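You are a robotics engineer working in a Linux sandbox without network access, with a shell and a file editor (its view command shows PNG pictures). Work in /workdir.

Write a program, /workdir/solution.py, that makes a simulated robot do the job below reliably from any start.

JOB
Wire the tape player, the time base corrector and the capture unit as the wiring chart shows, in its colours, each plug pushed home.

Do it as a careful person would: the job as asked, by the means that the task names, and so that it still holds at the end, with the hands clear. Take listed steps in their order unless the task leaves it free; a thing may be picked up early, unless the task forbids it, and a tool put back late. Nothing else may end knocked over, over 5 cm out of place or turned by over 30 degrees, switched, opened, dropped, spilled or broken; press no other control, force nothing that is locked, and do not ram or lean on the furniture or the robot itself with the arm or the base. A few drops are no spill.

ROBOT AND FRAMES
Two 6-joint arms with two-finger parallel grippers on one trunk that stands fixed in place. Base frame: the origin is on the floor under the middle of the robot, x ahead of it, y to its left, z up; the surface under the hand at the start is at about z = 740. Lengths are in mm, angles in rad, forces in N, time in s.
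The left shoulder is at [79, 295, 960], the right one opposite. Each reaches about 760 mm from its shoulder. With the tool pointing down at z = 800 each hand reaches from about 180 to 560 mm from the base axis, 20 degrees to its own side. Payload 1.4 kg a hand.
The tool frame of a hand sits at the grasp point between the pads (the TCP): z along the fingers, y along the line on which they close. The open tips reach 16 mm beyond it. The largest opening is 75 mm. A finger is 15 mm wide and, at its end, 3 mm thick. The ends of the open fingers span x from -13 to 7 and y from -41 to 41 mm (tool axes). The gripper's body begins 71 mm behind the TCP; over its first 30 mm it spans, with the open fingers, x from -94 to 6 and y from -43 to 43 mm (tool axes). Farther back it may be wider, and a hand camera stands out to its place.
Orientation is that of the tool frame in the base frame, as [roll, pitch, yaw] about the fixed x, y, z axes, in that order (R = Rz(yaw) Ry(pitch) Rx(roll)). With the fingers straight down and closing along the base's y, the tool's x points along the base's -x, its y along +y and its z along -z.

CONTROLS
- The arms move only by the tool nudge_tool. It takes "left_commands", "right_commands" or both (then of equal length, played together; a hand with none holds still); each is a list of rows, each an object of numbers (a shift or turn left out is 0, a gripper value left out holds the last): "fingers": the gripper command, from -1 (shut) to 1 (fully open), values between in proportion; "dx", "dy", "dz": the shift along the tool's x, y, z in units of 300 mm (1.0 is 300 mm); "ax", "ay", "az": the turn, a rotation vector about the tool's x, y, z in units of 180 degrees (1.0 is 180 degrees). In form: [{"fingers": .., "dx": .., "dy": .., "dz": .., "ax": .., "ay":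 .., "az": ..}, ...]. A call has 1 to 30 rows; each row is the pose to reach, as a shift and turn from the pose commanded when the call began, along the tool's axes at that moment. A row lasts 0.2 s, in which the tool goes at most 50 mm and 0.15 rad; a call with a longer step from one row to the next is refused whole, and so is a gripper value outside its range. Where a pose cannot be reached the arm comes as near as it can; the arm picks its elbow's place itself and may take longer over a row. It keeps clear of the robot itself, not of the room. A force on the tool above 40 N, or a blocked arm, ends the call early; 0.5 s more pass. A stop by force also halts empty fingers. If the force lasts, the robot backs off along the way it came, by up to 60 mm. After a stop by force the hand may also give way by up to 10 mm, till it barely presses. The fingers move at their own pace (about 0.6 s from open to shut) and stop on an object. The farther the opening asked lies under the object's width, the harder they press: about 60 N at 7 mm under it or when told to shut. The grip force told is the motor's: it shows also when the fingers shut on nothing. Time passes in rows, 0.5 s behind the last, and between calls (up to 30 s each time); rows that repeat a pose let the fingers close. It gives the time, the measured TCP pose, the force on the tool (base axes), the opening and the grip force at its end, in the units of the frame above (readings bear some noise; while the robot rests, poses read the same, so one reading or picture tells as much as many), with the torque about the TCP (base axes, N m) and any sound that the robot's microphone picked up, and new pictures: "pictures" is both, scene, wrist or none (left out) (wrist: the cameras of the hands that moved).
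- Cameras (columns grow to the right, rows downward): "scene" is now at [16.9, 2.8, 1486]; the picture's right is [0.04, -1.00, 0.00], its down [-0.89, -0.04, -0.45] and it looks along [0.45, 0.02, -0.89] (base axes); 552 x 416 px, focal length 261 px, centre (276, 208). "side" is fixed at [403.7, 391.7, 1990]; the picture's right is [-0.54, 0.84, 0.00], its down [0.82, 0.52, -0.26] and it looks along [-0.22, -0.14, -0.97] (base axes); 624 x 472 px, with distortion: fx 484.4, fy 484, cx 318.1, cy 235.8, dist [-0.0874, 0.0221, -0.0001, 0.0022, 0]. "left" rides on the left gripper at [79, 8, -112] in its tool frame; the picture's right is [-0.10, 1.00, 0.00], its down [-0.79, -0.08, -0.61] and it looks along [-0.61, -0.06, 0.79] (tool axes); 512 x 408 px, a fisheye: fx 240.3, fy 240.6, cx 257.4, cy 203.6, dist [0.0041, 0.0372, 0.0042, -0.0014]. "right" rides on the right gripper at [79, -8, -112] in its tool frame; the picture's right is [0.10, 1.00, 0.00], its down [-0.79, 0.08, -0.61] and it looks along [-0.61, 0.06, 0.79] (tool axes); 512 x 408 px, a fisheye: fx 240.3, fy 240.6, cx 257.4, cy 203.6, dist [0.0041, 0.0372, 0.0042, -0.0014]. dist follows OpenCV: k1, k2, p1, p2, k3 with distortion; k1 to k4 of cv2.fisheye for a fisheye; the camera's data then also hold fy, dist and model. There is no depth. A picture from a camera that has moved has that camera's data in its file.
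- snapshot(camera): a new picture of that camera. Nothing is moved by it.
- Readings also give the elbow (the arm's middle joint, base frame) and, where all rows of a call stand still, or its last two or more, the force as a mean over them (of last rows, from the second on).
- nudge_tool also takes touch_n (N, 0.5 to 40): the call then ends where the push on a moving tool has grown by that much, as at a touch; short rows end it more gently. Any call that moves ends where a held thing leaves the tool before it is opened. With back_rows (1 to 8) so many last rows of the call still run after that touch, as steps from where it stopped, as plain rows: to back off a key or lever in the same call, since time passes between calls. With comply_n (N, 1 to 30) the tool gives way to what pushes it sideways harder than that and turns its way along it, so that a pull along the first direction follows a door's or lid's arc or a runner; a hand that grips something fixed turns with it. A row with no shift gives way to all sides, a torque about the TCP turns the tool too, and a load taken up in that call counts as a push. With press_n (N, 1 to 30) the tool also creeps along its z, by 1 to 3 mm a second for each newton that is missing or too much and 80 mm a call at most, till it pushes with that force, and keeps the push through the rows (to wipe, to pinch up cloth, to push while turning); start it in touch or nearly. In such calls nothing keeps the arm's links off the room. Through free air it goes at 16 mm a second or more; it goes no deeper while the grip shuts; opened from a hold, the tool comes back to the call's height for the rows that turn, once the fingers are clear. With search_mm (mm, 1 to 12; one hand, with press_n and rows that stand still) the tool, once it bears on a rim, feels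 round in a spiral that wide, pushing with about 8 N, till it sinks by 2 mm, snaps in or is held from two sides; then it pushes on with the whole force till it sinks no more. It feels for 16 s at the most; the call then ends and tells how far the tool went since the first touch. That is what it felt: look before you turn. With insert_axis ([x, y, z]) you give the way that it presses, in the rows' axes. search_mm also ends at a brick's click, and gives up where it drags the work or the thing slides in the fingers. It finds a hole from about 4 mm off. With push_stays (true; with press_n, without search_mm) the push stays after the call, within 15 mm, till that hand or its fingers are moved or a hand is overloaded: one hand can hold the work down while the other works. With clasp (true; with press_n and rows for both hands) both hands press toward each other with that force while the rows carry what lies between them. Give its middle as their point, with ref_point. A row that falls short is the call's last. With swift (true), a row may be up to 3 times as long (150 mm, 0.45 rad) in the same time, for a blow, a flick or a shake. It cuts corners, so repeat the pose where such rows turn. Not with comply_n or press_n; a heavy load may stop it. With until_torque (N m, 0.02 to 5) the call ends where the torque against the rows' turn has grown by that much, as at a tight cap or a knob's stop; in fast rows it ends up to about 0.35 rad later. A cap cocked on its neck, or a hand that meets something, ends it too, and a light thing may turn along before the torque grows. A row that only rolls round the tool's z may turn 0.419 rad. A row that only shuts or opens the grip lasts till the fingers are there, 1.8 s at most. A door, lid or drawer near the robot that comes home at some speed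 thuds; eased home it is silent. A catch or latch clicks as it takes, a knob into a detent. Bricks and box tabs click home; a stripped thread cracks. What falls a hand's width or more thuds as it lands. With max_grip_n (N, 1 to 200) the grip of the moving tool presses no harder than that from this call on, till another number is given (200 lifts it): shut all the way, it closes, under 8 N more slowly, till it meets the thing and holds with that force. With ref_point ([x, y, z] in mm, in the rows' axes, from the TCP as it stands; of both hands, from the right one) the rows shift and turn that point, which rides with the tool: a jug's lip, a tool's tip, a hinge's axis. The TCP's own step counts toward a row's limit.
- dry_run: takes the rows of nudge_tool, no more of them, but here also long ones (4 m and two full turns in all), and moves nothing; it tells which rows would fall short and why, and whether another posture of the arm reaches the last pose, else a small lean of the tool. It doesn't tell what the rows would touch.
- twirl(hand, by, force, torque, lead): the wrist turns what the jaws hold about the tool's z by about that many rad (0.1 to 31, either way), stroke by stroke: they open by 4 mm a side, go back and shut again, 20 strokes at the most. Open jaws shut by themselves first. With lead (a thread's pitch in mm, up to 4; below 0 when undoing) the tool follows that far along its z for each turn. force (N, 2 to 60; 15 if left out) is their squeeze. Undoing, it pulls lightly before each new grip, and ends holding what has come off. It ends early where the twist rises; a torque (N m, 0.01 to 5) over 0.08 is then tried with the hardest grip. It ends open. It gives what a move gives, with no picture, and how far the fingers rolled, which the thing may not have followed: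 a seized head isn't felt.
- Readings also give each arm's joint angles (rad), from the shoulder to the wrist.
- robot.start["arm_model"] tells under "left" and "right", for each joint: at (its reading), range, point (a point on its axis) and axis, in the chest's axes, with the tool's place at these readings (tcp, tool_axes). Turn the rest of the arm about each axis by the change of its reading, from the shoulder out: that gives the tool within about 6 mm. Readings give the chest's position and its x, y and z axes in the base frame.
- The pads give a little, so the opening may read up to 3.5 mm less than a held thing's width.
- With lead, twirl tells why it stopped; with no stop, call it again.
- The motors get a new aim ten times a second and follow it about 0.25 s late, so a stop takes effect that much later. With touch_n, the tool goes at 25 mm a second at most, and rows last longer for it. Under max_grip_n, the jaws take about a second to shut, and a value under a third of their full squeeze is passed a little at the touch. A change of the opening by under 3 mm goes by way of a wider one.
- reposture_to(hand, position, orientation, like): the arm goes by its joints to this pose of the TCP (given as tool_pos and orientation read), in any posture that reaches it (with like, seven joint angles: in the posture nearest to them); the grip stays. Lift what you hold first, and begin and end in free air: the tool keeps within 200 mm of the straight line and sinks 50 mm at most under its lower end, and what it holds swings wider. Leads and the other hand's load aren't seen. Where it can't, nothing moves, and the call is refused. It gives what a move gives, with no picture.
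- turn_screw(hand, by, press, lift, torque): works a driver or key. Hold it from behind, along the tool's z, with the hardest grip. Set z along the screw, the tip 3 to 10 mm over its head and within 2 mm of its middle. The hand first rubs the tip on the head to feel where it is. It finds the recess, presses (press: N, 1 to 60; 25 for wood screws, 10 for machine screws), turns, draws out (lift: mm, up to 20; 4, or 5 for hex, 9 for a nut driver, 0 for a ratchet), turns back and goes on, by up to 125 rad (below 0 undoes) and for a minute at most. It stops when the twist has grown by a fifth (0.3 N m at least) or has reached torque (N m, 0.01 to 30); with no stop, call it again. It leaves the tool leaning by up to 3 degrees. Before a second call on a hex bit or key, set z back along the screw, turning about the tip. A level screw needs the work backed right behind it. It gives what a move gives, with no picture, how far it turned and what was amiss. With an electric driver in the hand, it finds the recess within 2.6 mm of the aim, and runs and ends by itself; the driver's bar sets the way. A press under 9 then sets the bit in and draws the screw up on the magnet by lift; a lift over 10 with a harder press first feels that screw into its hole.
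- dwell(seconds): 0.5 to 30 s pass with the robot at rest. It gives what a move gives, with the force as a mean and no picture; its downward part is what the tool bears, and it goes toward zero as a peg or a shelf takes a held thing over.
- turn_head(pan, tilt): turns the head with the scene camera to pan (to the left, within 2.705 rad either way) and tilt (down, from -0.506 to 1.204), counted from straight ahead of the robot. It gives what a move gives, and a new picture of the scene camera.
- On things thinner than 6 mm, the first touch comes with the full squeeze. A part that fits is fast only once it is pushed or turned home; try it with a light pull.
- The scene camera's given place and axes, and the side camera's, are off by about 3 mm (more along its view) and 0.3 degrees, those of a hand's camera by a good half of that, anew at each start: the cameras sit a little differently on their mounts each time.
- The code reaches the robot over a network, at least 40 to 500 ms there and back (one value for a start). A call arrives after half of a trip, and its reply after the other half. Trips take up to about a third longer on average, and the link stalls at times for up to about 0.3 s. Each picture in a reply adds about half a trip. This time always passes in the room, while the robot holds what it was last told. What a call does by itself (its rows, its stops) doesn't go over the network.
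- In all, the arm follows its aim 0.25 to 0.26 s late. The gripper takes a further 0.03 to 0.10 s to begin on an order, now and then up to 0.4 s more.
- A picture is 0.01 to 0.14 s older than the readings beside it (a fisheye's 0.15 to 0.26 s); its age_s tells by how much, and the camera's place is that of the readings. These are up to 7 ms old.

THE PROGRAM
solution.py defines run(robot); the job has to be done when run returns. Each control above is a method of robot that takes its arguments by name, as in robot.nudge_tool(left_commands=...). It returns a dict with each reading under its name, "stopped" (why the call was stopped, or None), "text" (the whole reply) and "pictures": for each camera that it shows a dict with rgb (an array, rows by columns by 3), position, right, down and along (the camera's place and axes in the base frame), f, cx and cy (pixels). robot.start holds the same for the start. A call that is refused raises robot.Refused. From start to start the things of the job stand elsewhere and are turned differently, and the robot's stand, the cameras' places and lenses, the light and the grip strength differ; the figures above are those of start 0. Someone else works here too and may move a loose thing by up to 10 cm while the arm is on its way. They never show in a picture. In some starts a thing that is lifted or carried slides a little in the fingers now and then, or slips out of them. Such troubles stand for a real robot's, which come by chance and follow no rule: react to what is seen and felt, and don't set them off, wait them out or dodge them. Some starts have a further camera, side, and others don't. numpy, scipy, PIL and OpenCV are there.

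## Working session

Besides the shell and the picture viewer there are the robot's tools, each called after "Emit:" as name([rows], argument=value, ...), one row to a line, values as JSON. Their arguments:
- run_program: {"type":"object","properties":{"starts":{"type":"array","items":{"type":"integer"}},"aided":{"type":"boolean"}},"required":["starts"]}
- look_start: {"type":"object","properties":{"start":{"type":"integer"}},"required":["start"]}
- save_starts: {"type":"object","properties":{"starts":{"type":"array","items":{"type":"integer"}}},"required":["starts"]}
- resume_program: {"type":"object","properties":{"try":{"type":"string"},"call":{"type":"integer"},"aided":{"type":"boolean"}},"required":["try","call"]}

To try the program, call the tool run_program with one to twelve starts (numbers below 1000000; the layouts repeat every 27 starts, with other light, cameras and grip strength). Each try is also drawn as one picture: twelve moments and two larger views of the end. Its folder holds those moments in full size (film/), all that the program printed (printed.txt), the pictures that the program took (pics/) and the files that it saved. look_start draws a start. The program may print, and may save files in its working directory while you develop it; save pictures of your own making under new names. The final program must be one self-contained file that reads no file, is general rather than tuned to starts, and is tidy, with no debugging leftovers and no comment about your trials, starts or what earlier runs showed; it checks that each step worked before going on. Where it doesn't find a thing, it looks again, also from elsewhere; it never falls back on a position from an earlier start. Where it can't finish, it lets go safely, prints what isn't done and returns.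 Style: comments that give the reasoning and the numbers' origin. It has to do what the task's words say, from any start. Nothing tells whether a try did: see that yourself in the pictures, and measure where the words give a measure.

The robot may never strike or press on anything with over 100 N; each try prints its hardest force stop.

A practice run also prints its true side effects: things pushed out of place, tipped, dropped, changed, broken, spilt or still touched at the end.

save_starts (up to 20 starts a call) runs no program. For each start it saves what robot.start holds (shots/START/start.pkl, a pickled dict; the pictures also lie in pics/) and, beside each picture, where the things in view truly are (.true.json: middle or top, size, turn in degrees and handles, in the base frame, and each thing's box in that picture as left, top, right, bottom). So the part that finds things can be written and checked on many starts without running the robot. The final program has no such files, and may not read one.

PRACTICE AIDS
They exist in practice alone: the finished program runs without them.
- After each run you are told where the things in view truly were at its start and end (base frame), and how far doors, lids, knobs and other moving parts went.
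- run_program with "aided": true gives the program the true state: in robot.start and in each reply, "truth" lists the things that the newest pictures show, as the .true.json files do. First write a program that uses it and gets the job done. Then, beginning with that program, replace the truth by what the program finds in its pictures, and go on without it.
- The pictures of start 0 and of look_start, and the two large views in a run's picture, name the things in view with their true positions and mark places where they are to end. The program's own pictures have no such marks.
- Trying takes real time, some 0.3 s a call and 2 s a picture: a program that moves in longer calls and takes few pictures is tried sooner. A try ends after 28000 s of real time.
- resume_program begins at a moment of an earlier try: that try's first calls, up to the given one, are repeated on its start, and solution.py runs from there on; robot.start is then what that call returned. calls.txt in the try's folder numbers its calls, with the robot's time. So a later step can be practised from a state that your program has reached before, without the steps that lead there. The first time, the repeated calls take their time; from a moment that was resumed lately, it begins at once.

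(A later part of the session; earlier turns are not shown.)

```bash
cd /workdir; ls dev dev/parts runs | head -100; wc -l dev/parts/*.py
```

```text
dev:
a1.py
ba0.pkl
ba0.py
ba1.pkl
ba1.py
ba2.pkl
ba2.py
base0.py
build.py
c1.py
devlog.py
em.py
em2.py
g1.py
g2.py
k1.py
k2.py
lag.py
lib0.py
parts
pg.py
r1.py
sheet.py
sol.py
t1.py
t2.py
u.py
v
vis0.py
x1.py
x2.py
x3.py
x4.py
x5.py
x6.py
xbase.py
xgrab.py

dev/parts:
10_arm.py
20_view.py
30_row.py
40_plug.py
50_rig.py

runs:
002_start1
004_start0
005_start0
005_start1
005_start14
005_start17
006_start0
007_start0
008_start0
009_start0
010_start0
011_start0
  148 dev/parts/10_arm.py
   87 dev/parts/20_view.py
  235 dev/parts/30_row.py
  176 dev/parts/40_plug.py
  128 dev/parts/50_rig.py
  774 total
```

```bash
cd /workdir/dev; cat parts/00*.py parts/10_arm.py parts/20_view.py 2>/dev/null
```

```text
import cv2
import numpy as np
from scipy.spatial.transform import Rotation
from scipy.special import expit

UP = np.array([0.0, 0.0, 1.0])
TABLE_Z = 740.0
SIDES = {"left": 1, "right": -1}


# ---------------------------------------------------------------- small geometry

def rot(vector):
    return cv2.Rodrigues(np.asarray(vector, float))[0]


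def rotvec(matrix):
    return Rotation.from_matrix(matrix).as_rotvec()


def unit(v):
    return v / (np.linalg.norm(v, axis=-1, keepdims=True) + 1e-12)


def wrap(angle):
    return (angle + np.pi) % (2 * np.pi) - np.pi


def direction(heading, pitch=0.0):
    """Unit vector(s) with this compass heading, rising by pitch."""
    heading, pitch = np.broadcast_arrays(heading, pitch)
    return np.stack([np.cos(heading) * np.cos(pitch), np.sin(heading) * np.cos(pitch), np.sin(pitch)], -1)


def heading_of(v):
    return float(np.arctan2(v[1], v[0]))


def hand_axes(heading, tilt, lean=0.0):
    """Tool axes for a hand whose camera looks along heading.

    tilt swings the fingertips forward from straight down; lean then rolls the
    hand about the heading (positive: the wrist goes to the right).
    """
    c, s = np.cos(tilt), np.sin(tilt)
    return rot([0, 0, heading]) @ rot([lean, 0, 0]) @ np.array([[-c, 0, s], [0, 1, 0], [-s, 0, -c]])


# ---------------------------------------------------------------- one arm

JOINTS = [0, 1, 3, 4, 5, 6]  # the third of the seven listed joints is fixed
# How far a joint trails its command (friction), and how far its link trails the
# motor (gear play), both measured on this type of arm.
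FRICTION = np.radians([0.32, 1.25, 0.88, 1.1, 0.95, 0.72])
STIFFNESS = np.array([80.0, 80, 80, 10, 10, 10])  # N m/rad, measured by pressing on a panel
PLAY = np.radians([0.19, 0.08, 0.02, 0.03, 0.16, 0.08])
# What the calibration learns of an arm, and the usual size of each: encoder
# offsets, a part of them that drifts with the posture, shift and tilt of the
# arm's base, and shift of the camera on its mount.
OFFSET, DRIFT, SHIFT, TILT, MOUNT = slice(0, 6), slice(6, 12), slice(12, 15), slice(15, 18), slice(18, 21)
ARM_SPREAD = np.r_[0.02, 0.008, 0.008, 0.05, 0.03, 0.045, [0.002] * 6, [15] * 3, [0.012] * 3, [1.5] * 3]


class Arm:
    """Kinematics of one arm: as its motors read it, and as it really stands."""

    def __init__(self, start, side):
        model = start["arm_model"][side]
        chest, origin = np.array(start["chest axes"]).T, np.array(start["chest position"])
        self.side, self.sign = side, SIDES[side]
        self.zero = np.array(model["at"])[JOINTS]
        self.limits = np.array(model["range"])[JOINTS]
        self.points = np.array(model["point"])[JOINTS] @ chest.T + origin
        self.axes = unit(np.array(model["axis"])[JOINTS] @ chest.T)
        self.tcp = chest @ model["tcp"] + origin
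        self.tool = Rotation.from_matrix(chest @ np.array(model["tool_axes"]).T).as_matrix()
        self.base = self.points[0]
        self.cal = np.zeros(len(ARM_SPREAD))
        self.lag = FRICTION.copy()
        self.sense = np.zeros(6)  # which way each joint went last
        self.travel = 0.0  # joint travel since the last calibration picture
        self.q = self.zero.copy()
        self.read(start)
        self.aim = self.q.copy()  # the joint angles last commanded

    def read(self, reply):
        side = self.side
        self.read_p = np.array(reply[side + "_tool_pos"])
        self.read_R = Rotation.from_euler("xyz", reply[side + "_orientation"]).as_matrix()
        # The tool's pose is given more finely than the joint angles.
        q, _ = self.ik(self.read_p, self.read_R, np.array(reply[side + "_joint angles"])[JOINTS], margin=-0.1)
        self.travel += np.abs(q - self.q).max()
        self.q = q
        self.force = np.array(reply[side + "_contact_force"])
        self.width = reply[side + "_gripper_width"]

    def chain(self, q):
        """Tool position and axes, and each joint's axis and point, at joint angles q."""
        R, t = np.eye(3), np.zeros(3)
        axes, points = np.empty((6, 3)), np.empty((6, 3))
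        for j in range(6):
            axes[j], points[j] = R @ self.axes[j], R @ self.points[j] + t
            R = R @ rot(self.axes[j] * (q[j] - self.zero[j]))
            t = points[j] - R @ self.points[j]
        return R @ self.tcp + t, R @ self.tool, axes, points

    def ik(self, p, R, q, margin=0.0, shift=0.0):
        """Damped least squares within the joint limits; gives the angles and the miss in mm."""
        low, high = self.limits[:, 0] + margin + shift, self.limits[:, 1] - margin + shift
        reach = 200.0  # mm that count as much as a radian
        for _ in range(40):
            at, axes_at, axes, points = self.chain(q)
            error = np.r_[(p - at) / reach, cv2.Rodrigues(R @ axes_at.T)[0].ravel()]
            jac = np.vstack([np.cross(axes, at - points).T / reach, axes.T])
            step = np.linalg.solve(jac.T @ jac + 1e-3 * np.eye(6), jac.T @ error)
            last, q = q, np.clip(q + step * min(1.0, 0.4 / (np.abs(step).max() + 1e-12)), low, high)
            if np.abs(q - last).max() < 5e-5:
                break
        return q, reach * float(np.linalg.norm(error))

    def bias(self):
        return self.cal[OFFSET] + self.cal[DRIFT] - PLAY * self.sense

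    def real_chain(self, q):
        p, R, axes, points = self.chain(q + self.bias())
        tilt, foot = rot(self.cal[TILT]), self.base + self.cal[SHIFT]
        return foot + tilt @ (p - self.base), tilt @ R, axes @ tilt.T, foot + (points - self.base) @ tilt.T

    def pose(self, q=None):
        """Where the tool really is, by the calibration."""
        return self.real_chain(self.q if q is None else q)[:2]

    def solve(self, p, R, q=None, margin=0.04):
        """Motor angles that really put the tool at this pose, and the miss in mm."""
        tilt, bias = rot(self.cal[TILT]), self.bias()
        p = self.base + tilt.T @ (p - self.base - self.cal[SHIFT])
        q, miss = self.ik(p, tilt.T @ R, (self.q if q is None else q) + bias, margin, bias)
        return q - bias, miss

    def sensitivity(self, point, q=None):
        """Turn (3 rows) and shift (3 rows) of a point on the hand per calibration value."""
        _, R, axes, points = self.real_chain(self.q if q is None else q)
        jac = np.zeros((6, len(self.cal)))
        jac[:, OFFSET] = jac[:, DRIFT] = np.vstack([axes.T, np.cross(axes, point - points).T])
        jac[3:, SHIFT] = np.eye(3)
        jac[:, TILT] = np.vstack([np.eye(3), np.cross(np.eye(3), point - points[0]).T])
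        jac[3:, MOUNT] = R
        return jac


# ---------------------------------------------------------------- a hand camera's picture

class View:
    """A fisheye picture with the camera's calibrated pose."""

    def __init__(self, picture, arm):
        self.rgb, self.arm, self.width = picture["rgb"], arm, arm.width
        self.focal = np.array([picture["f"], picture.get("fy", picture["f"])])
        self.centre = np.array([picture["cx"], picture["cy"]])
        self.dist = picture["dist"]
        axes = Rotation.from_matrix(np.array([picture[k] for k in ("right", "down", "along")]).T).as_matrix()
        self.axes_in_tool = arm.read_R.T @ axes
        self.place_in_tool = arm.read_R.T @ (picture["position"] - arm.read_p)
        self.place()
        self.free = self.outside_hand()
        self.smooth = np.dstack([cv2.GaussianBlur(self.rgb.astype(np.float32), (0, 0), 0.6), self.free])

    def place(self):
        """Takes the camera's pose from the arm, which must not have moved since the picture."""
        self.tcp, self.tool = self.arm.pose()
        self.R = self.tool @ self.axes_in_tool
        self.eye = self.tcp + self.tool @ (self.place_in_tool + self.arm.cal[MOUNT])

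    def project(self, local):
        r = np.hypot(local[..., 0], local[..., 1]) + 1e-9
        angle = np.arctan2(r, local[..., 2])
        k, a2 = self.dist, angle * angle
        radius = angle * (1 + a2 * (k[0] + a2 * (k[1] + a2 * (k[2] + a2 * k[3]))))
        return self.centre + self.focal * local[..., :2] * (radius / r)[..., None]

    def pixels(self, points):
        return self.project((np.asarray(points, float) - self.eye) @ self.R)

    def rays(self, pixels):
        xy = (np.asarray(pixels, float) - self.centre) / self.focal
        radius = np.linalg.norm(xy, axis=-1, keepdims=True) + 1e-9
        angle, k = radius, self.dist
        for _ in range(12):
            a2 = angle * angle
            angle = radius / (1 + a2 * (k[0] + a2 * (k[1] + a2 * (k[2] + a2 * k[3]))))
        return np.concatenate([xy / radius * np.sin(angle), np.cos(angle)], -1) @ self.R.T

    def at_height(self, pixels, z):
        rays = self.rays(pixels)
        return self.eye + rays * (z - self.eye[2]) / np.minimum(rays[..., 2:], -1e-3)

    def sample(self, image, points):
        """Values of a picture-sized image at a two-dimensional array of world points."""
        uv = self.pixels(points).astype(np.float32)
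        return cv2.remap(image, uv[..., 0], uv[..., 1], cv2.INTER_LINEAR)

    def outside_hand(self):
        """1 where the picture shows the room: inside the lens's circle and beside the gripper."""
        free = np.zeros(self.rgb.shape[:2], np.uint8)
        cv2.circle(free, tuple(int(c) for c in self.centre), int(1.12 * self.focal[0]), 1, -1)
        w = self.width / 2
        # Outlines (y, z) on the fingers' back plane, x = 5, with 2 mm to spare.
        finger = [(w - 1, 23), (w + 6, 23), (w + 8, -5), (w + 18, -28), (w + 28, -50), (w + 28, -75),
                  (0, -75), (0, -57), (0.45 * w - 2, -57), (0.7 * w - 2, -15)]
        body = [(0, -66), (46, -66), (46, -90), (26, -95), (26, -125), (0, -125)]
        for outline in (finger, body):
            for sign in (-1, 1):
                points = np.array([(5, sign * y, z) for y, z in outline]) @ self.tool.T + self.tcp
                cv2.fillPoly(free, [self.pixels(points).round().astype(np.int32)], 0)
        return free.astype(np.float32)

    def patch(self, plug, margin):
        """The pixels on a plug and within margin (mm) of it: rays, colours, ground model, weights."""
        mask = np.zeros(self.rgb.shape[:2], np.uint8)
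        ring = np.linspace(0, 2 * np.pi, 12, endpoint=False)[:, None]
        side = unit(np.cross(plug.axis, UP))
        ring = np.cos(ring) * side + np.sin(ring) * np.cross(plug.axis, side)
        for _, a, b, radius in plug.parts()[1:]:
            ends = plug.at(np.array([max(a - margin, BOOT_END - 1), b + margin]))
            outline = self.pixels((ends[:, None] + ring * (radius + margin)).reshape(-1, 3))
            cv2.fillConvexPoly(mask, cv2.convexHull(outline.round().astype(np.int32)), 1)
        rows, cols = np.nonzero(mask * self.free)
        if len(rows) < 60:
            return None
        pixels = np.c_[cols, rows]
        rgb = self.rgb[rows, cols].astype(float)
        rgb /= np.median(rgb) + 10
        rgb -= 0.6 * rgb.mean(1, keepdims=True)  # shadows change the brightness more than the hue
        ground = np.c_[np.ones(len(rows)), (pixels - pixels.mean(0)) / 50].T
        return self, self.rays(pixels), rgb, ground, np.ones((len(rows), 1))
```

```bash
cd /workdir/dev; cat parts/30_row.py parts/40_plug.py
```

```text
# ---------------------------------------------------------------- the row of units

# The three units are screwed down side by side with their fronts in one plane.
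# Each socket from left to right: name, ring colour, distance from the first
# (mm), the width of its label (mm) and its unit. All measured in hand-camera pictures.
SOCKETS = [
    ("player L OUT", "white", 0.0, 28, 0),
    ("player R OUT", "red", 50.7, 29, 0),
    ("player TIMECODE", "grey", 104.6, 49, 0),
    ("player VIDEO OUT", "yellow", 161.5, 50, 0),
    ("corrector VIDEO OUT", "yellow", 258.1, 50, 1),
    ("corrector VIDEO IN", "yellow", 329.9, 42, 1),
    ("capture VIDEO IN", "yellow", 425.3, 42, 2),
    ("capture L IN", "white", 487.9, 19.5, 2),
    ("capture R IN", "red", 538.5, 20, 2),
]
SOCKET_S = np.array([s[2] for s in SOCKETS])
SOCKET_Z = TABLE_Z + 35.0
LABEL_RISE = 20.8
ROW_MIDDLE = 270.0
# Each unit: from and to along the row, height of its top over the table, colours of panel and print.
UNITS = [(-37, 198, 92, (115, 103, 88), (45, 40, 35)),
         (221, 367, 76, (36, 44, 66), (125, 120, 115)),
         (390, 576, 82, (36, 34, 32), (125, 120, 115))]
UNIT_DEPTH = 125
RING_RGB = {"white": (160, 150, 140), "red": (100, 40, 35), "grey": (68, 63, 61), "yellow": (122, 96, 42)}


def mark_picture(socket, label, step, blur):
    """What a socket's ring (or its label, blurred to a bar) looks like from straight ahead."""
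    _, colour, _, width, box = SOCKETS[socket]
    half = (width / 2 + 3, 7) if label else (14, 14)
    fine = step / 4
    s, z = np.meshgrid(*[np.arange(-4 * round(h / step), 4 * round(h / step) + 1) * fine for h in half])
    picture = np.zeros(s.shape + (3,), np.float32) + np.float32(UNITS[box][3])
    if label:
        picture[(np.abs(s) < width / 2) & (np.abs(z) < 4.4)] = UNITS[box][4]
    else:
        for radius, rgb in ((12.6, (30, 28, 26)), (11.3, RING_RGB[colour]), (8, (108, 100, 95)), (3.5, (35, 33, 31))):
            picture[np.hypot(s, z) < radius] = rgb
    return np.ascontiguousarray(cv2.GaussianBlur(picture, (0, 0), blur / fine)[::4, ::4])


def best_match(image, template):
    """Score and sub-pixel offset from the image's middle of the best match; score 0 at the border."""
    scores = cv2.matchTemplate(image, template, cv2.TM_CCOEFF_NORMED)
    _, score, _, (col, row) = cv2.minMaxLoc(scores)
    if not (0 < col < scores.shape[1] - 1 and 0 < row < scores.shape[0] - 1):
        return 0.0, np.zeros(2)
    peak = [at + 0.5 * (a - c) / (a - 2 * b + c - 1e-9)
            for at, (a, b, c) in ((col, scores[row, col - 1:col + 2]), (row, scores[row - 1:row + 2, col]))]
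    return score, np.array(peak) - (np.array(scores.shape[::-1]) - 1) / 2


def search_rings(view):
    """Finds the row with no knowledge of its place: {socket: pixel}, empty if it isn't seen."""
    found, step = [], 1.5
    y, z = np.meshgrid(np.arange(480, -481, -step), np.arange(90, -91, -step) + SOCKET_Z)
    for x in (370, 410, 450, 495, 545, 600):  # trial distances, a tenth apart: the ring's size must fit
        plane = np.stack([np.full_like(y, x), y, z], -1)
        flat = view.sample(view.rgb, plane).astype(np.float32)
        for socket in (0, 1, 2, 3, 4, 6, 7, 8):  # each pairing of ring and panel colour
            template = mark_picture(socket, False, step, 1.5)
            scores = cv2.matchTemplate(flat, template, cv2.TM_CCOEFF_NORMED)
            half = template.shape[0] // 2
            for r, c in zip(*np.nonzero((scores > 0.62) & (scores == cv2.dilate(scores, np.ones((9, 9)))))):
                found.append((scores[r, c], SOCKETS[socket][1], view.pixels(plane[r + half, c + half])))
    rings = []
    for _, colour, pixel in sorted(found, key=lambda f: -f[0]):
        if len(rings) < 20 and all(np.linalg.norm(pixel - other) > 5 for _, other in rings):
            rings.append((colour, pixel))
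    if len(rings) < 5:
        return {}
    pixels = np.array([pixel for _, pixel in rings])
    places = view.at_height(pixels, SOCKET_Z)
    fits = np.array([[c == s[1] or {c, s[1]} == {"white", "grey"} for c, _ in rings] for s in SOCKETS])
    # Any two rings, taken for two sockets, predict all the others.
    best, best_gaps = 0.0, None
    pairs = np.argwhere(fits)
    for i, a in pairs:
        for j, b in pairs[pairs[:, 0] > i + 1]:
            along = (places[b] - places[a]) / (SOCKET_S[j] - SOCKET_S[i])
            if 0.7 < -along[1] < 1.4 and abs(along[0]) < 0.7:
                expected = view.pixels(places[a] + np.outer(SOCKET_S - SOCKET_S[i], along))
                gaps = np.linalg.norm(expected[:, None] - pixels, axis=2) + 99 * ~fits
                score = np.exp(-(gaps.min(1) / 6) ** 2).sum()
                if score > best:
                    best, best_gaps = score, gaps
    if best < 4.2:
        return {}
    return {i: pixels[gaps.argmin()] for i, gaps in enumerate(best_gaps) if gaps.min() < 8}


class Row:
    """The place of the row and the calibration of both arms, in one Kalman filter.

    The rings and labels are landmarks of known spacing, so every picture of them
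    tells where the hand really is. Working in the row's frame makes the arms'
    reading errors of several degrees drop out.
    """

    def __init__(self, arms):
        self.arms = list(arms)
        self.place = np.array([480.0, 0.0, 0.0])  # x, y of the middle, and heading into the panels
        self.cov = np.diag(np.r_[150, 150, 0.3, np.tile(ARM_SPREAD, 2)] ** 2)
        self.plugged = set()
        for arm in self.arms:
            # The fingertips are known to be read within some millimetres in the working area.
            q, _ = arm.solve(np.array([380, 150 * arm.sign, 820]), hand_axes(0, 0.4))
            jac = np.zeros((3, len(self.cov)))
            jac[:, self.columns(arm)] = arm.sensitivity(arm.pose(q)[0], q)[3:]
            gain = self.cov @ jac.T @ np.linalg.inv(jac @ self.cov @ jac.T + 5.0 ** 2 * np.eye(3))
            self.cov -= gain @ jac @ self.cov

    def columns(self, arm):
        return 3 + len(arm.cal) * self.arms.index(arm) + np.arange(len(arm.cal))

    @property
    def heading(self):
        return self.place[2]

    @property
    def inward(self):
        return direction(self.heading)

    def point(self, s, out=0.0, z=SOCKET_Z):
        """World point(s) s along the row from the first socket and out in front of the panels."""
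        s, out, z = (np.asarray(a, float)[..., None] for a in (s, out, z))
        return (np.r_[self.place[:2], 0] + (s - ROW_MIDDLE) * direction(self.heading - np.pi / 2)
                - out * self.inward + z * UP)

    def local(self, points):
        """The inverse of point(): s, out and z."""
        d = np.asarray(points) - np.r_[self.place[:2], 0]
        return d @ direction(self.heading - np.pi / 2) + ROW_MIDDLE, -d @ self.inward, d[..., 2]

    def jacobian(self, view, marks):
        """Predicted pixels of marks (s, z), and their derivative by the filter's state."""
        points = self.point(marks[:, 0], 0, marks[:, 1])
        pixels = view.pixels(points)
        by_point = np.stack([view.pixels(points + 0.1 * e) - pixels for e in np.eye(3)], -1) / 0.1
        moves = np.zeros((len(marks), 3, len(self.cov)))
        moves[:, 0, 0] = moves[:, 1, 1] = 1
        moves[:, :, 2] = np.cross(UP, points - self.point(ROW_MIDDLE))
        camera = view.arm.sensitivity(view.eye)
        turned = np.cross(camera[:3].T[None], (points - view.eye)[:, None]).transpose(0, 2, 1)
        moves[:, :, self.columns(view.arm)] = -camera[3:] - turned
        return pixels, (by_point @ moves).reshape(-1, len(self.cov))

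    def state(self):
        return np.concatenate([self.place] + [arm.cal for arm in self.arms])

    def set_state(self, state):
        self.place = state[:3].copy()
        for arm in self.arms:
            arm.cal = state[self.columns(arm)]

    def absorb(self, view, marks, pixels, noise, prior):
        """Iterated, outlier-proof update from the prior state. Gives the new covariance and the misses."""
        info = np.linalg.inv(self.cov)
        for k in range(12):
            expected, jac = self.jacobian(view, marks)
            miss = np.linalg.norm(pixels - expected, axis=1)
            scale = max(2.0 * noise.min(), 40 * 0.4 ** k)  # tighten slowly, so that a poor start recovers
            weight = np.repeat(1 / noise ** 2 / (1 + (miss / scale) ** 2) ** 2, 2)
            hessian = info + (jac.T * weight) @ jac
            pull = (jac.T * weight) @ (pixels - expected).ravel() + info @ (prior - self.state())
            self.set_state(self.state() + np.linalg.solve(hessian, pull))
            view.place()
        return np.linalg.inv(hessian), miss

    def match_marks(self, view, radius):
        """Rings and labels found within radius (mm) of their expected places: marks, pixels, noise."""
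        step, seen = (0.5 if radius <= 5 else 1.0), []
        for socket, s in enumerate(SOCKET_S):
            for label in (False, True):
                if socket in self.plugged and not label:
                    continue
                z = SOCKET_Z + LABEL_RISE * label
                ray = self.point(s, 0, z) - view.eye
                facing = unit(ray) @ self.inward
                mm_per_pixel = np.linalg.norm(ray) / view.focal[0] / max(facing, 1e-3)
                if mm_per_pixel > 3.5 or facing < 0.35:
                    continue
                template = mark_picture(socket, label, step, np.hypot(0.7 * mm_per_pixel, 1.2 * label + 0.3))
                half = np.array(template.shape[1::-1]) // 2
                ds, dz = np.meshgrid(*[np.arange(-n, n + 1) * step for n in half + int(radius / step)])
                flat = view.sample(view.rgb, self.point(s + ds, 0, z - dz)).astype(np.float32)
                if label:
                    flat = cv2.GaussianBlur(flat, (0, 0), 1.3 / step)
                score, (a, b) = best_match(flat, template)
                ds, dz = np.meshgrid(*[np.linspace(-n, n, 9) * step for n in half])
                outline = self.point(s + a * step + ds, 0, z - b * step - dz)
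                if score > 0.72 and view.sample(view.free, outline).min() > 0.5:
                    seen.append((s, z, *view.pixels(outline[4, 4]), 0.5 if label else 0.25))
        seen = np.array(seen).reshape(-1, 5)
        return seen[:, :2], seen[:, 2:4], seen[:, 4]

    def fix(self, view, search=False):
        """Learns from a picture; gives the number of landmarks that agree."""
        arm, drift = view.arm, self.columns(view.arm)[DRIFT]
        # The drifting part of the offsets is forgotten over some 0.4 rad of travel.
        keep, arm.travel = 0.95 * np.exp(-arm.travel / 0.4), 0.0
        arm.cal[DRIFT] *= keep
        self.cov[drift] *= keep
        self.cov[:, drift] *= keep
        self.cov[drift, drift] += (1 - keep ** 2) * ARM_SPREAD[DRIFT] ** 2
        view.place()
        prior, radii = self.state(), (8, 3)
        if search:
            rings = search_rings(view)
            if not rings:
                return 0
            marks = np.array([(SOCKET_S[i], SOCKET_Z) for i in rings])
            self.absorb(view, marks, np.array(list(rings.values())), np.ones(len(marks)), prior)
        else:
            _, jac = self.jacobian(view, np.array([[self.local(view.tcp)[0], SOCKET_Z]]))
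            if np.trace(jac @ self.cov @ jac.T) > 3.0 ** 2:
                radii = (18, 8, 3)
        for radius in radii:
            marks, pixels, noise = self.match_marks(view, radius)
            if len(marks) < 3:
                break
            cov, miss = self.absorb(view, marks, pixels, noise, prior)
        else:
            good = int((miss < 3 * noise).sum())
            view.miss = miss  #DEV
            if good >= max(3, 0.6 * len(marks)):
                self.cov = cov
                return good
        self.set_state(prior)
        view.place()
        return 0


# ---------------------------------------------------------------- plugs

# Measured in close pictures, in mm along a plug from the joint of boot and body.
BODY_RADIUS, BODY_END, COLLAR_END, BOOT_END = 7.0, 23.0, 28.0, -10.3
PINS = {"white": (29.0, 3.1), "red": (29.0, 3.1), "yellow": (9.5, 2.8)}  # length and radius
LYING_Z = TABLE_Z + BODY_RADIUS
# Colours relative to the grey table's.
PLUG_RGB = {"white": (1.4, 1.38, 1.33), "red": (1.1, 0.42, 0.36), "yellow": (1.3, 1.08, 0.45)}
BOOT_RGB, METAL_RGB = (0.3, 0.3, 0.3), (0.8, 0.78, 0.75)


class Plug:
    """A plug's colour, the place of its joint, and its axis toward the pin."""

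    def __init__(self, colour, joint, axis, score=0.0):
        self.colour, self.joint, self.axis, self.score = colour, np.array(joint, float), unit(np.array(axis)), score
        self.length = COLLAR_END + PINS[colour][0]

    def at(self, along):
        return self.joint + np.multiply.outer(along, self.axis)

    @property
    def middle(self):
        return self.at(BODY_END / 2)

    @property
    def heading(self):
        return heading_of(self.axis)

    def moved(self, shift, turn):
        """A copy shifted, and turned about its body's middle."""
        axis = rot(turn) @ self.axis
        return Plug(self.colour, self.middle + shift - axis * BODY_END / 2, axis, self.score)

    def parts(self):
        """Cylinders from the cable to the tip: material, from, to, radius. The body's back is a disc of its own."""
        pin = PINS[self.colour][1]
        return [(0, BOOT_END - 6, BOOT_END, 2.0), (1, BOOT_END, -5, 3.15), (1, -5, 0, 3.85), (2, 0, 0, BODY_RADIUS),
                (3, 0, BODY_END, BODY_RADIUS), (4, BODY_END, COLLAR_END, 6.6),
                (5, COLLAR_END, self.length - 2.5, pin), (5, self.length - 2.5, self.length - 0.7, 0.7 * pin)]

    def cover(self, eye, rays, blur):
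        """For each ray, how much it shows of each material, and its offset from the axis."""
        cos = rays @ self.axis
        sin = np.sqrt(np.maximum(1 - cos ** 2, 1e-4))
        start = eye - self.joint
        across = rays @ np.cross(start, self.axis) / sin
        reach = (cos * (start @ self.axis) - rays @ start) / sin ** 2
        along = start @ self.axis + reach * cos
        soft = 0.6 * blur * np.clip(reach, 50, 900)
        shown = np.zeros((6, len(rays)))
        for material, a, b, radius in self.parts()[::1 if start @ self.axis > 0 else -1]:  # far to near
            # A slanting ray runs some way along the axis while it is inside the cylinder.
            run = np.sqrt(np.maximum(radius ** 2 - across ** 2, 0)) * np.abs(cos) / sin
            inside = (expit((radius - np.abs(across)) / soft) * expit((along + run - a) * sin / soft)
                      * expit((b - along + run) * sin / soft))
            shown *= 1 - inside
            shown[material] += inside
        return shown, across

    def __repr__(self):  #DEV
        return f"<{self.colour} {self.joint.round(1)} h{np.degrees(self.heading):.1f} p{np.degrees(np.arcsin(self.axis[2])):.1f} s{self.score:.2f}>"  #DEV


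def plug_template(colour):
    """Sample points (along, across, toward the camera) and the colours expected there."""
    body, table = PLUG_RGB[colour], (0.95, 0.95, 0.95)
    groups = [((-7, -5.5, -4, -2.5), (-1.5, -0.5, 0.5, 1.5), 3, BOOT_RGB),
              ((3, 7, 12, 17, 21), (-4, -1.5, 1.5, 4), 6, body),
              ((-17, -15, -13), (0,), 2, np.add(body, table) / 2),
              ((26, 28, 31, 34), (-1, 1), 3, METAL_RGB),
              ((-8, -5), (-9, 9), 0, table),
              ((3, 9, 15, 21, 27), (-10.5, 10.5), 0, table),
              ((34, 38), (-6.5, 6.5), 0, table)]
    points = [(a, w, lift) for along, across, lift, _ in groups for a in along for w in across]
    colours = [rgb for along, across, _, rgb in groups for _ in range(len(along) * len(across))]
    return np.array(points, float), np.array(colours)


def template_scores(view, joints, axes):
    """How well each colour of plug fits at each pose: correlation of the sampled colours, by colour."""
    points, _ = plug_template("red")
    across = unit(np.cross(axes, view.eye - joints))
    world = joints[:, None] + points @ np.stack([axes, across, np.cross(across, axes)], 1)
    samples = np.concatenate([view.sample(view.smooth, part) for part in np.array_split(world, len(world) // 9999 + 1)])
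    free = samples[..., 3]
    table = np.median(samples[:, points[:, 2] == 0, :3], axis=1, keepdims=True) + 5
    seen = samples[..., :3] / table

    def features(rgb):
        # Brightness is soft-clipped, so that one very dark or bright sample cannot carry the score.
        grey = rgb.mean(-1, keepdims=True)
        light = np.tanh(2 * (grey - 1))
        return np.concatenate([0.6 * (light - light.mean(-2, keepdims=True)), rgb - grey], -1).reshape(*rgb.shape[:-2], -1)

    seen, scores = features(seen), {}
    size = np.linalg.norm(seen, axis=1)
    for colour in PLUG_RGB:
        wanted = features(plug_template(colour)[1])
        # Faint patterns count less; so does a plug that the fingers hide.
        scores[colour] = seen @ unit(wanted) / np.hypot(size, 0.15 * np.linalg.norm(wanted)) * (free.mean(1) > 0.8)
    return scores


def find_plugs(view, where, height=LYING_Z):
    """Plugs that lie at this height, best first. where(points) tells the places that count."""
    grey = view.smooth[..., :3].mean(2)
    found = []
    for size in (1.0, 2.5):  # a boot is 5 to 15 pixels wide
        spot = cv2.GaussianBlur(grey, (0, 0), size) / (cv2.GaussianBlur(grey, (0, 0), 3 * size) + 5)
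        dark = (spot < 0.88) & (spot == cv2.erode(spot, np.ones((5, 5)))) & (view.free > 0)
        found.append(np.argwhere(dark)[:, ::-1])
    boots = view.at_height(np.concatenate(found), height + 2) - 2 * UP
    boots = boots[where(boots) & (np.linalg.norm(boots - view.eye, axis=1) < 520)]
    if not len(boots):
        return []
    headings = direction(np.radians(np.arange(0, 360, 10)))
    axes = np.tile(headings, (len(boots), 1))
    joints = np.repeat(boots, len(headings), 0) + 4.5 * axes
    rough = [Plug(colour, joints[i], axes[i], scores[i]) for colour, scores in template_scores(view, joints, axes).items()
             for i in np.nonzero(scores > 0.42)[0]]
    steps = np.array(np.meshgrid([-2.5, -1.2, 0, 1.2, 2.5], [-2, -1, 0, 1, 2], [-0.1, -0.05, 0, 0.05, 0.1])).reshape(3, -1)
    plugs = []
    for plug in distinct(rough, 6)[:30]:
        axes = direction(plug.heading + steps[2])
        joints = plug.middle + (steps[0, :, None] - BODY_END / 2) * axes + steps[1, :, None] * np.cross(UP, axes)
        plugs += [Plug(colour, joints[scores.argmax()], axes[scores.argmax()], scores.max())
                  for colour, scores in template_scores(view, joints, axes).items()]
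    return [plug for plug in distinct(plugs, 12) if plug.score > 0.55]


def distinct(plugs, gap):
    """The best of each group of plugs that claim the same place."""
    kept = []
    for plug in sorted(plugs, key=lambda p: -p.score):
        if all(min(np.linalg.norm(plug.middle - other.middle), np.linalg.norm(plug.at(-5) - other.at(-5)) + 3) > gap
               for other in kept):
            kept.append(plug)
    return kept


def fit_plug(views, plug, free_shifts, free_turns):
    """Refines a plug by rendering it into the pictures and comparing.

    free_shifts and free_turns are the ways it may move, each as long as its
    expected error. The colours of the parts and of the ground are fitted too.
    """
    shifts, turns = np.reshape(free_shifts, (-1, 3)), np.reshape(free_turns, (-1, 3))

    def posed(x):
        return plug.moved(x[:len(shifts)] @ shifts, x[len(shifts):] @ turns)

    def misses(x, patches, blur):
        trial, out = posed(x), [x]
        for view, rays, rgb, ground, weight in patches:
            shown, across = trial.cover(view.eye, rays, blur / view.focal[0])
            side = np.clip(across / BODY_RADIUS, -1, 1)
            plastic = shown[0] + 0.72 * shown[2] + shown[3]  # the back is in shade
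            shading = [shown[0], shown[2], shown[3] * side, shown[3] * side ** 2, shown[4] * side]
            basis = np.vstack([plastic, shown[[1, 4, 5]], (1 - shown.sum(0)) * ground, shading]).T * weight
            ridge = np.diag([1e-3] * (basis.shape[1] - 5) + [0.1 * len(rays)] * 2 + [0.01 * len(rays)] * 3)
            colours = np.linalg.solve(basis.T @ basis + ridge, basis.T @ (rgb * weight))
            out.append((np.sqrt(ridge) @ colours).ravel() / 0.25)
            out.append((basis @ colours - rgb * weight).ravel() / 0.25)
        return np.concatenate(out)

    x = np.zeros(len(shifts) + len(turns))
    for blur, margin in ((2.0, 5), (1.0, 3), (0.8, 3)):
        patches = [patch for patch in (view.patch(posed(x), margin) for view in views) if patch]
        for _ in range(4):
            miss = misses(x, patches, blur)
            jac = np.stack([misses(x + 0.01 * e, patches, blur) - miss for e in np.eye(len(x))], 1) / 0.01
            x = x - np.linalg.solve(jac.T @ jac, jac.T @ miss)
    return posed(x)
```

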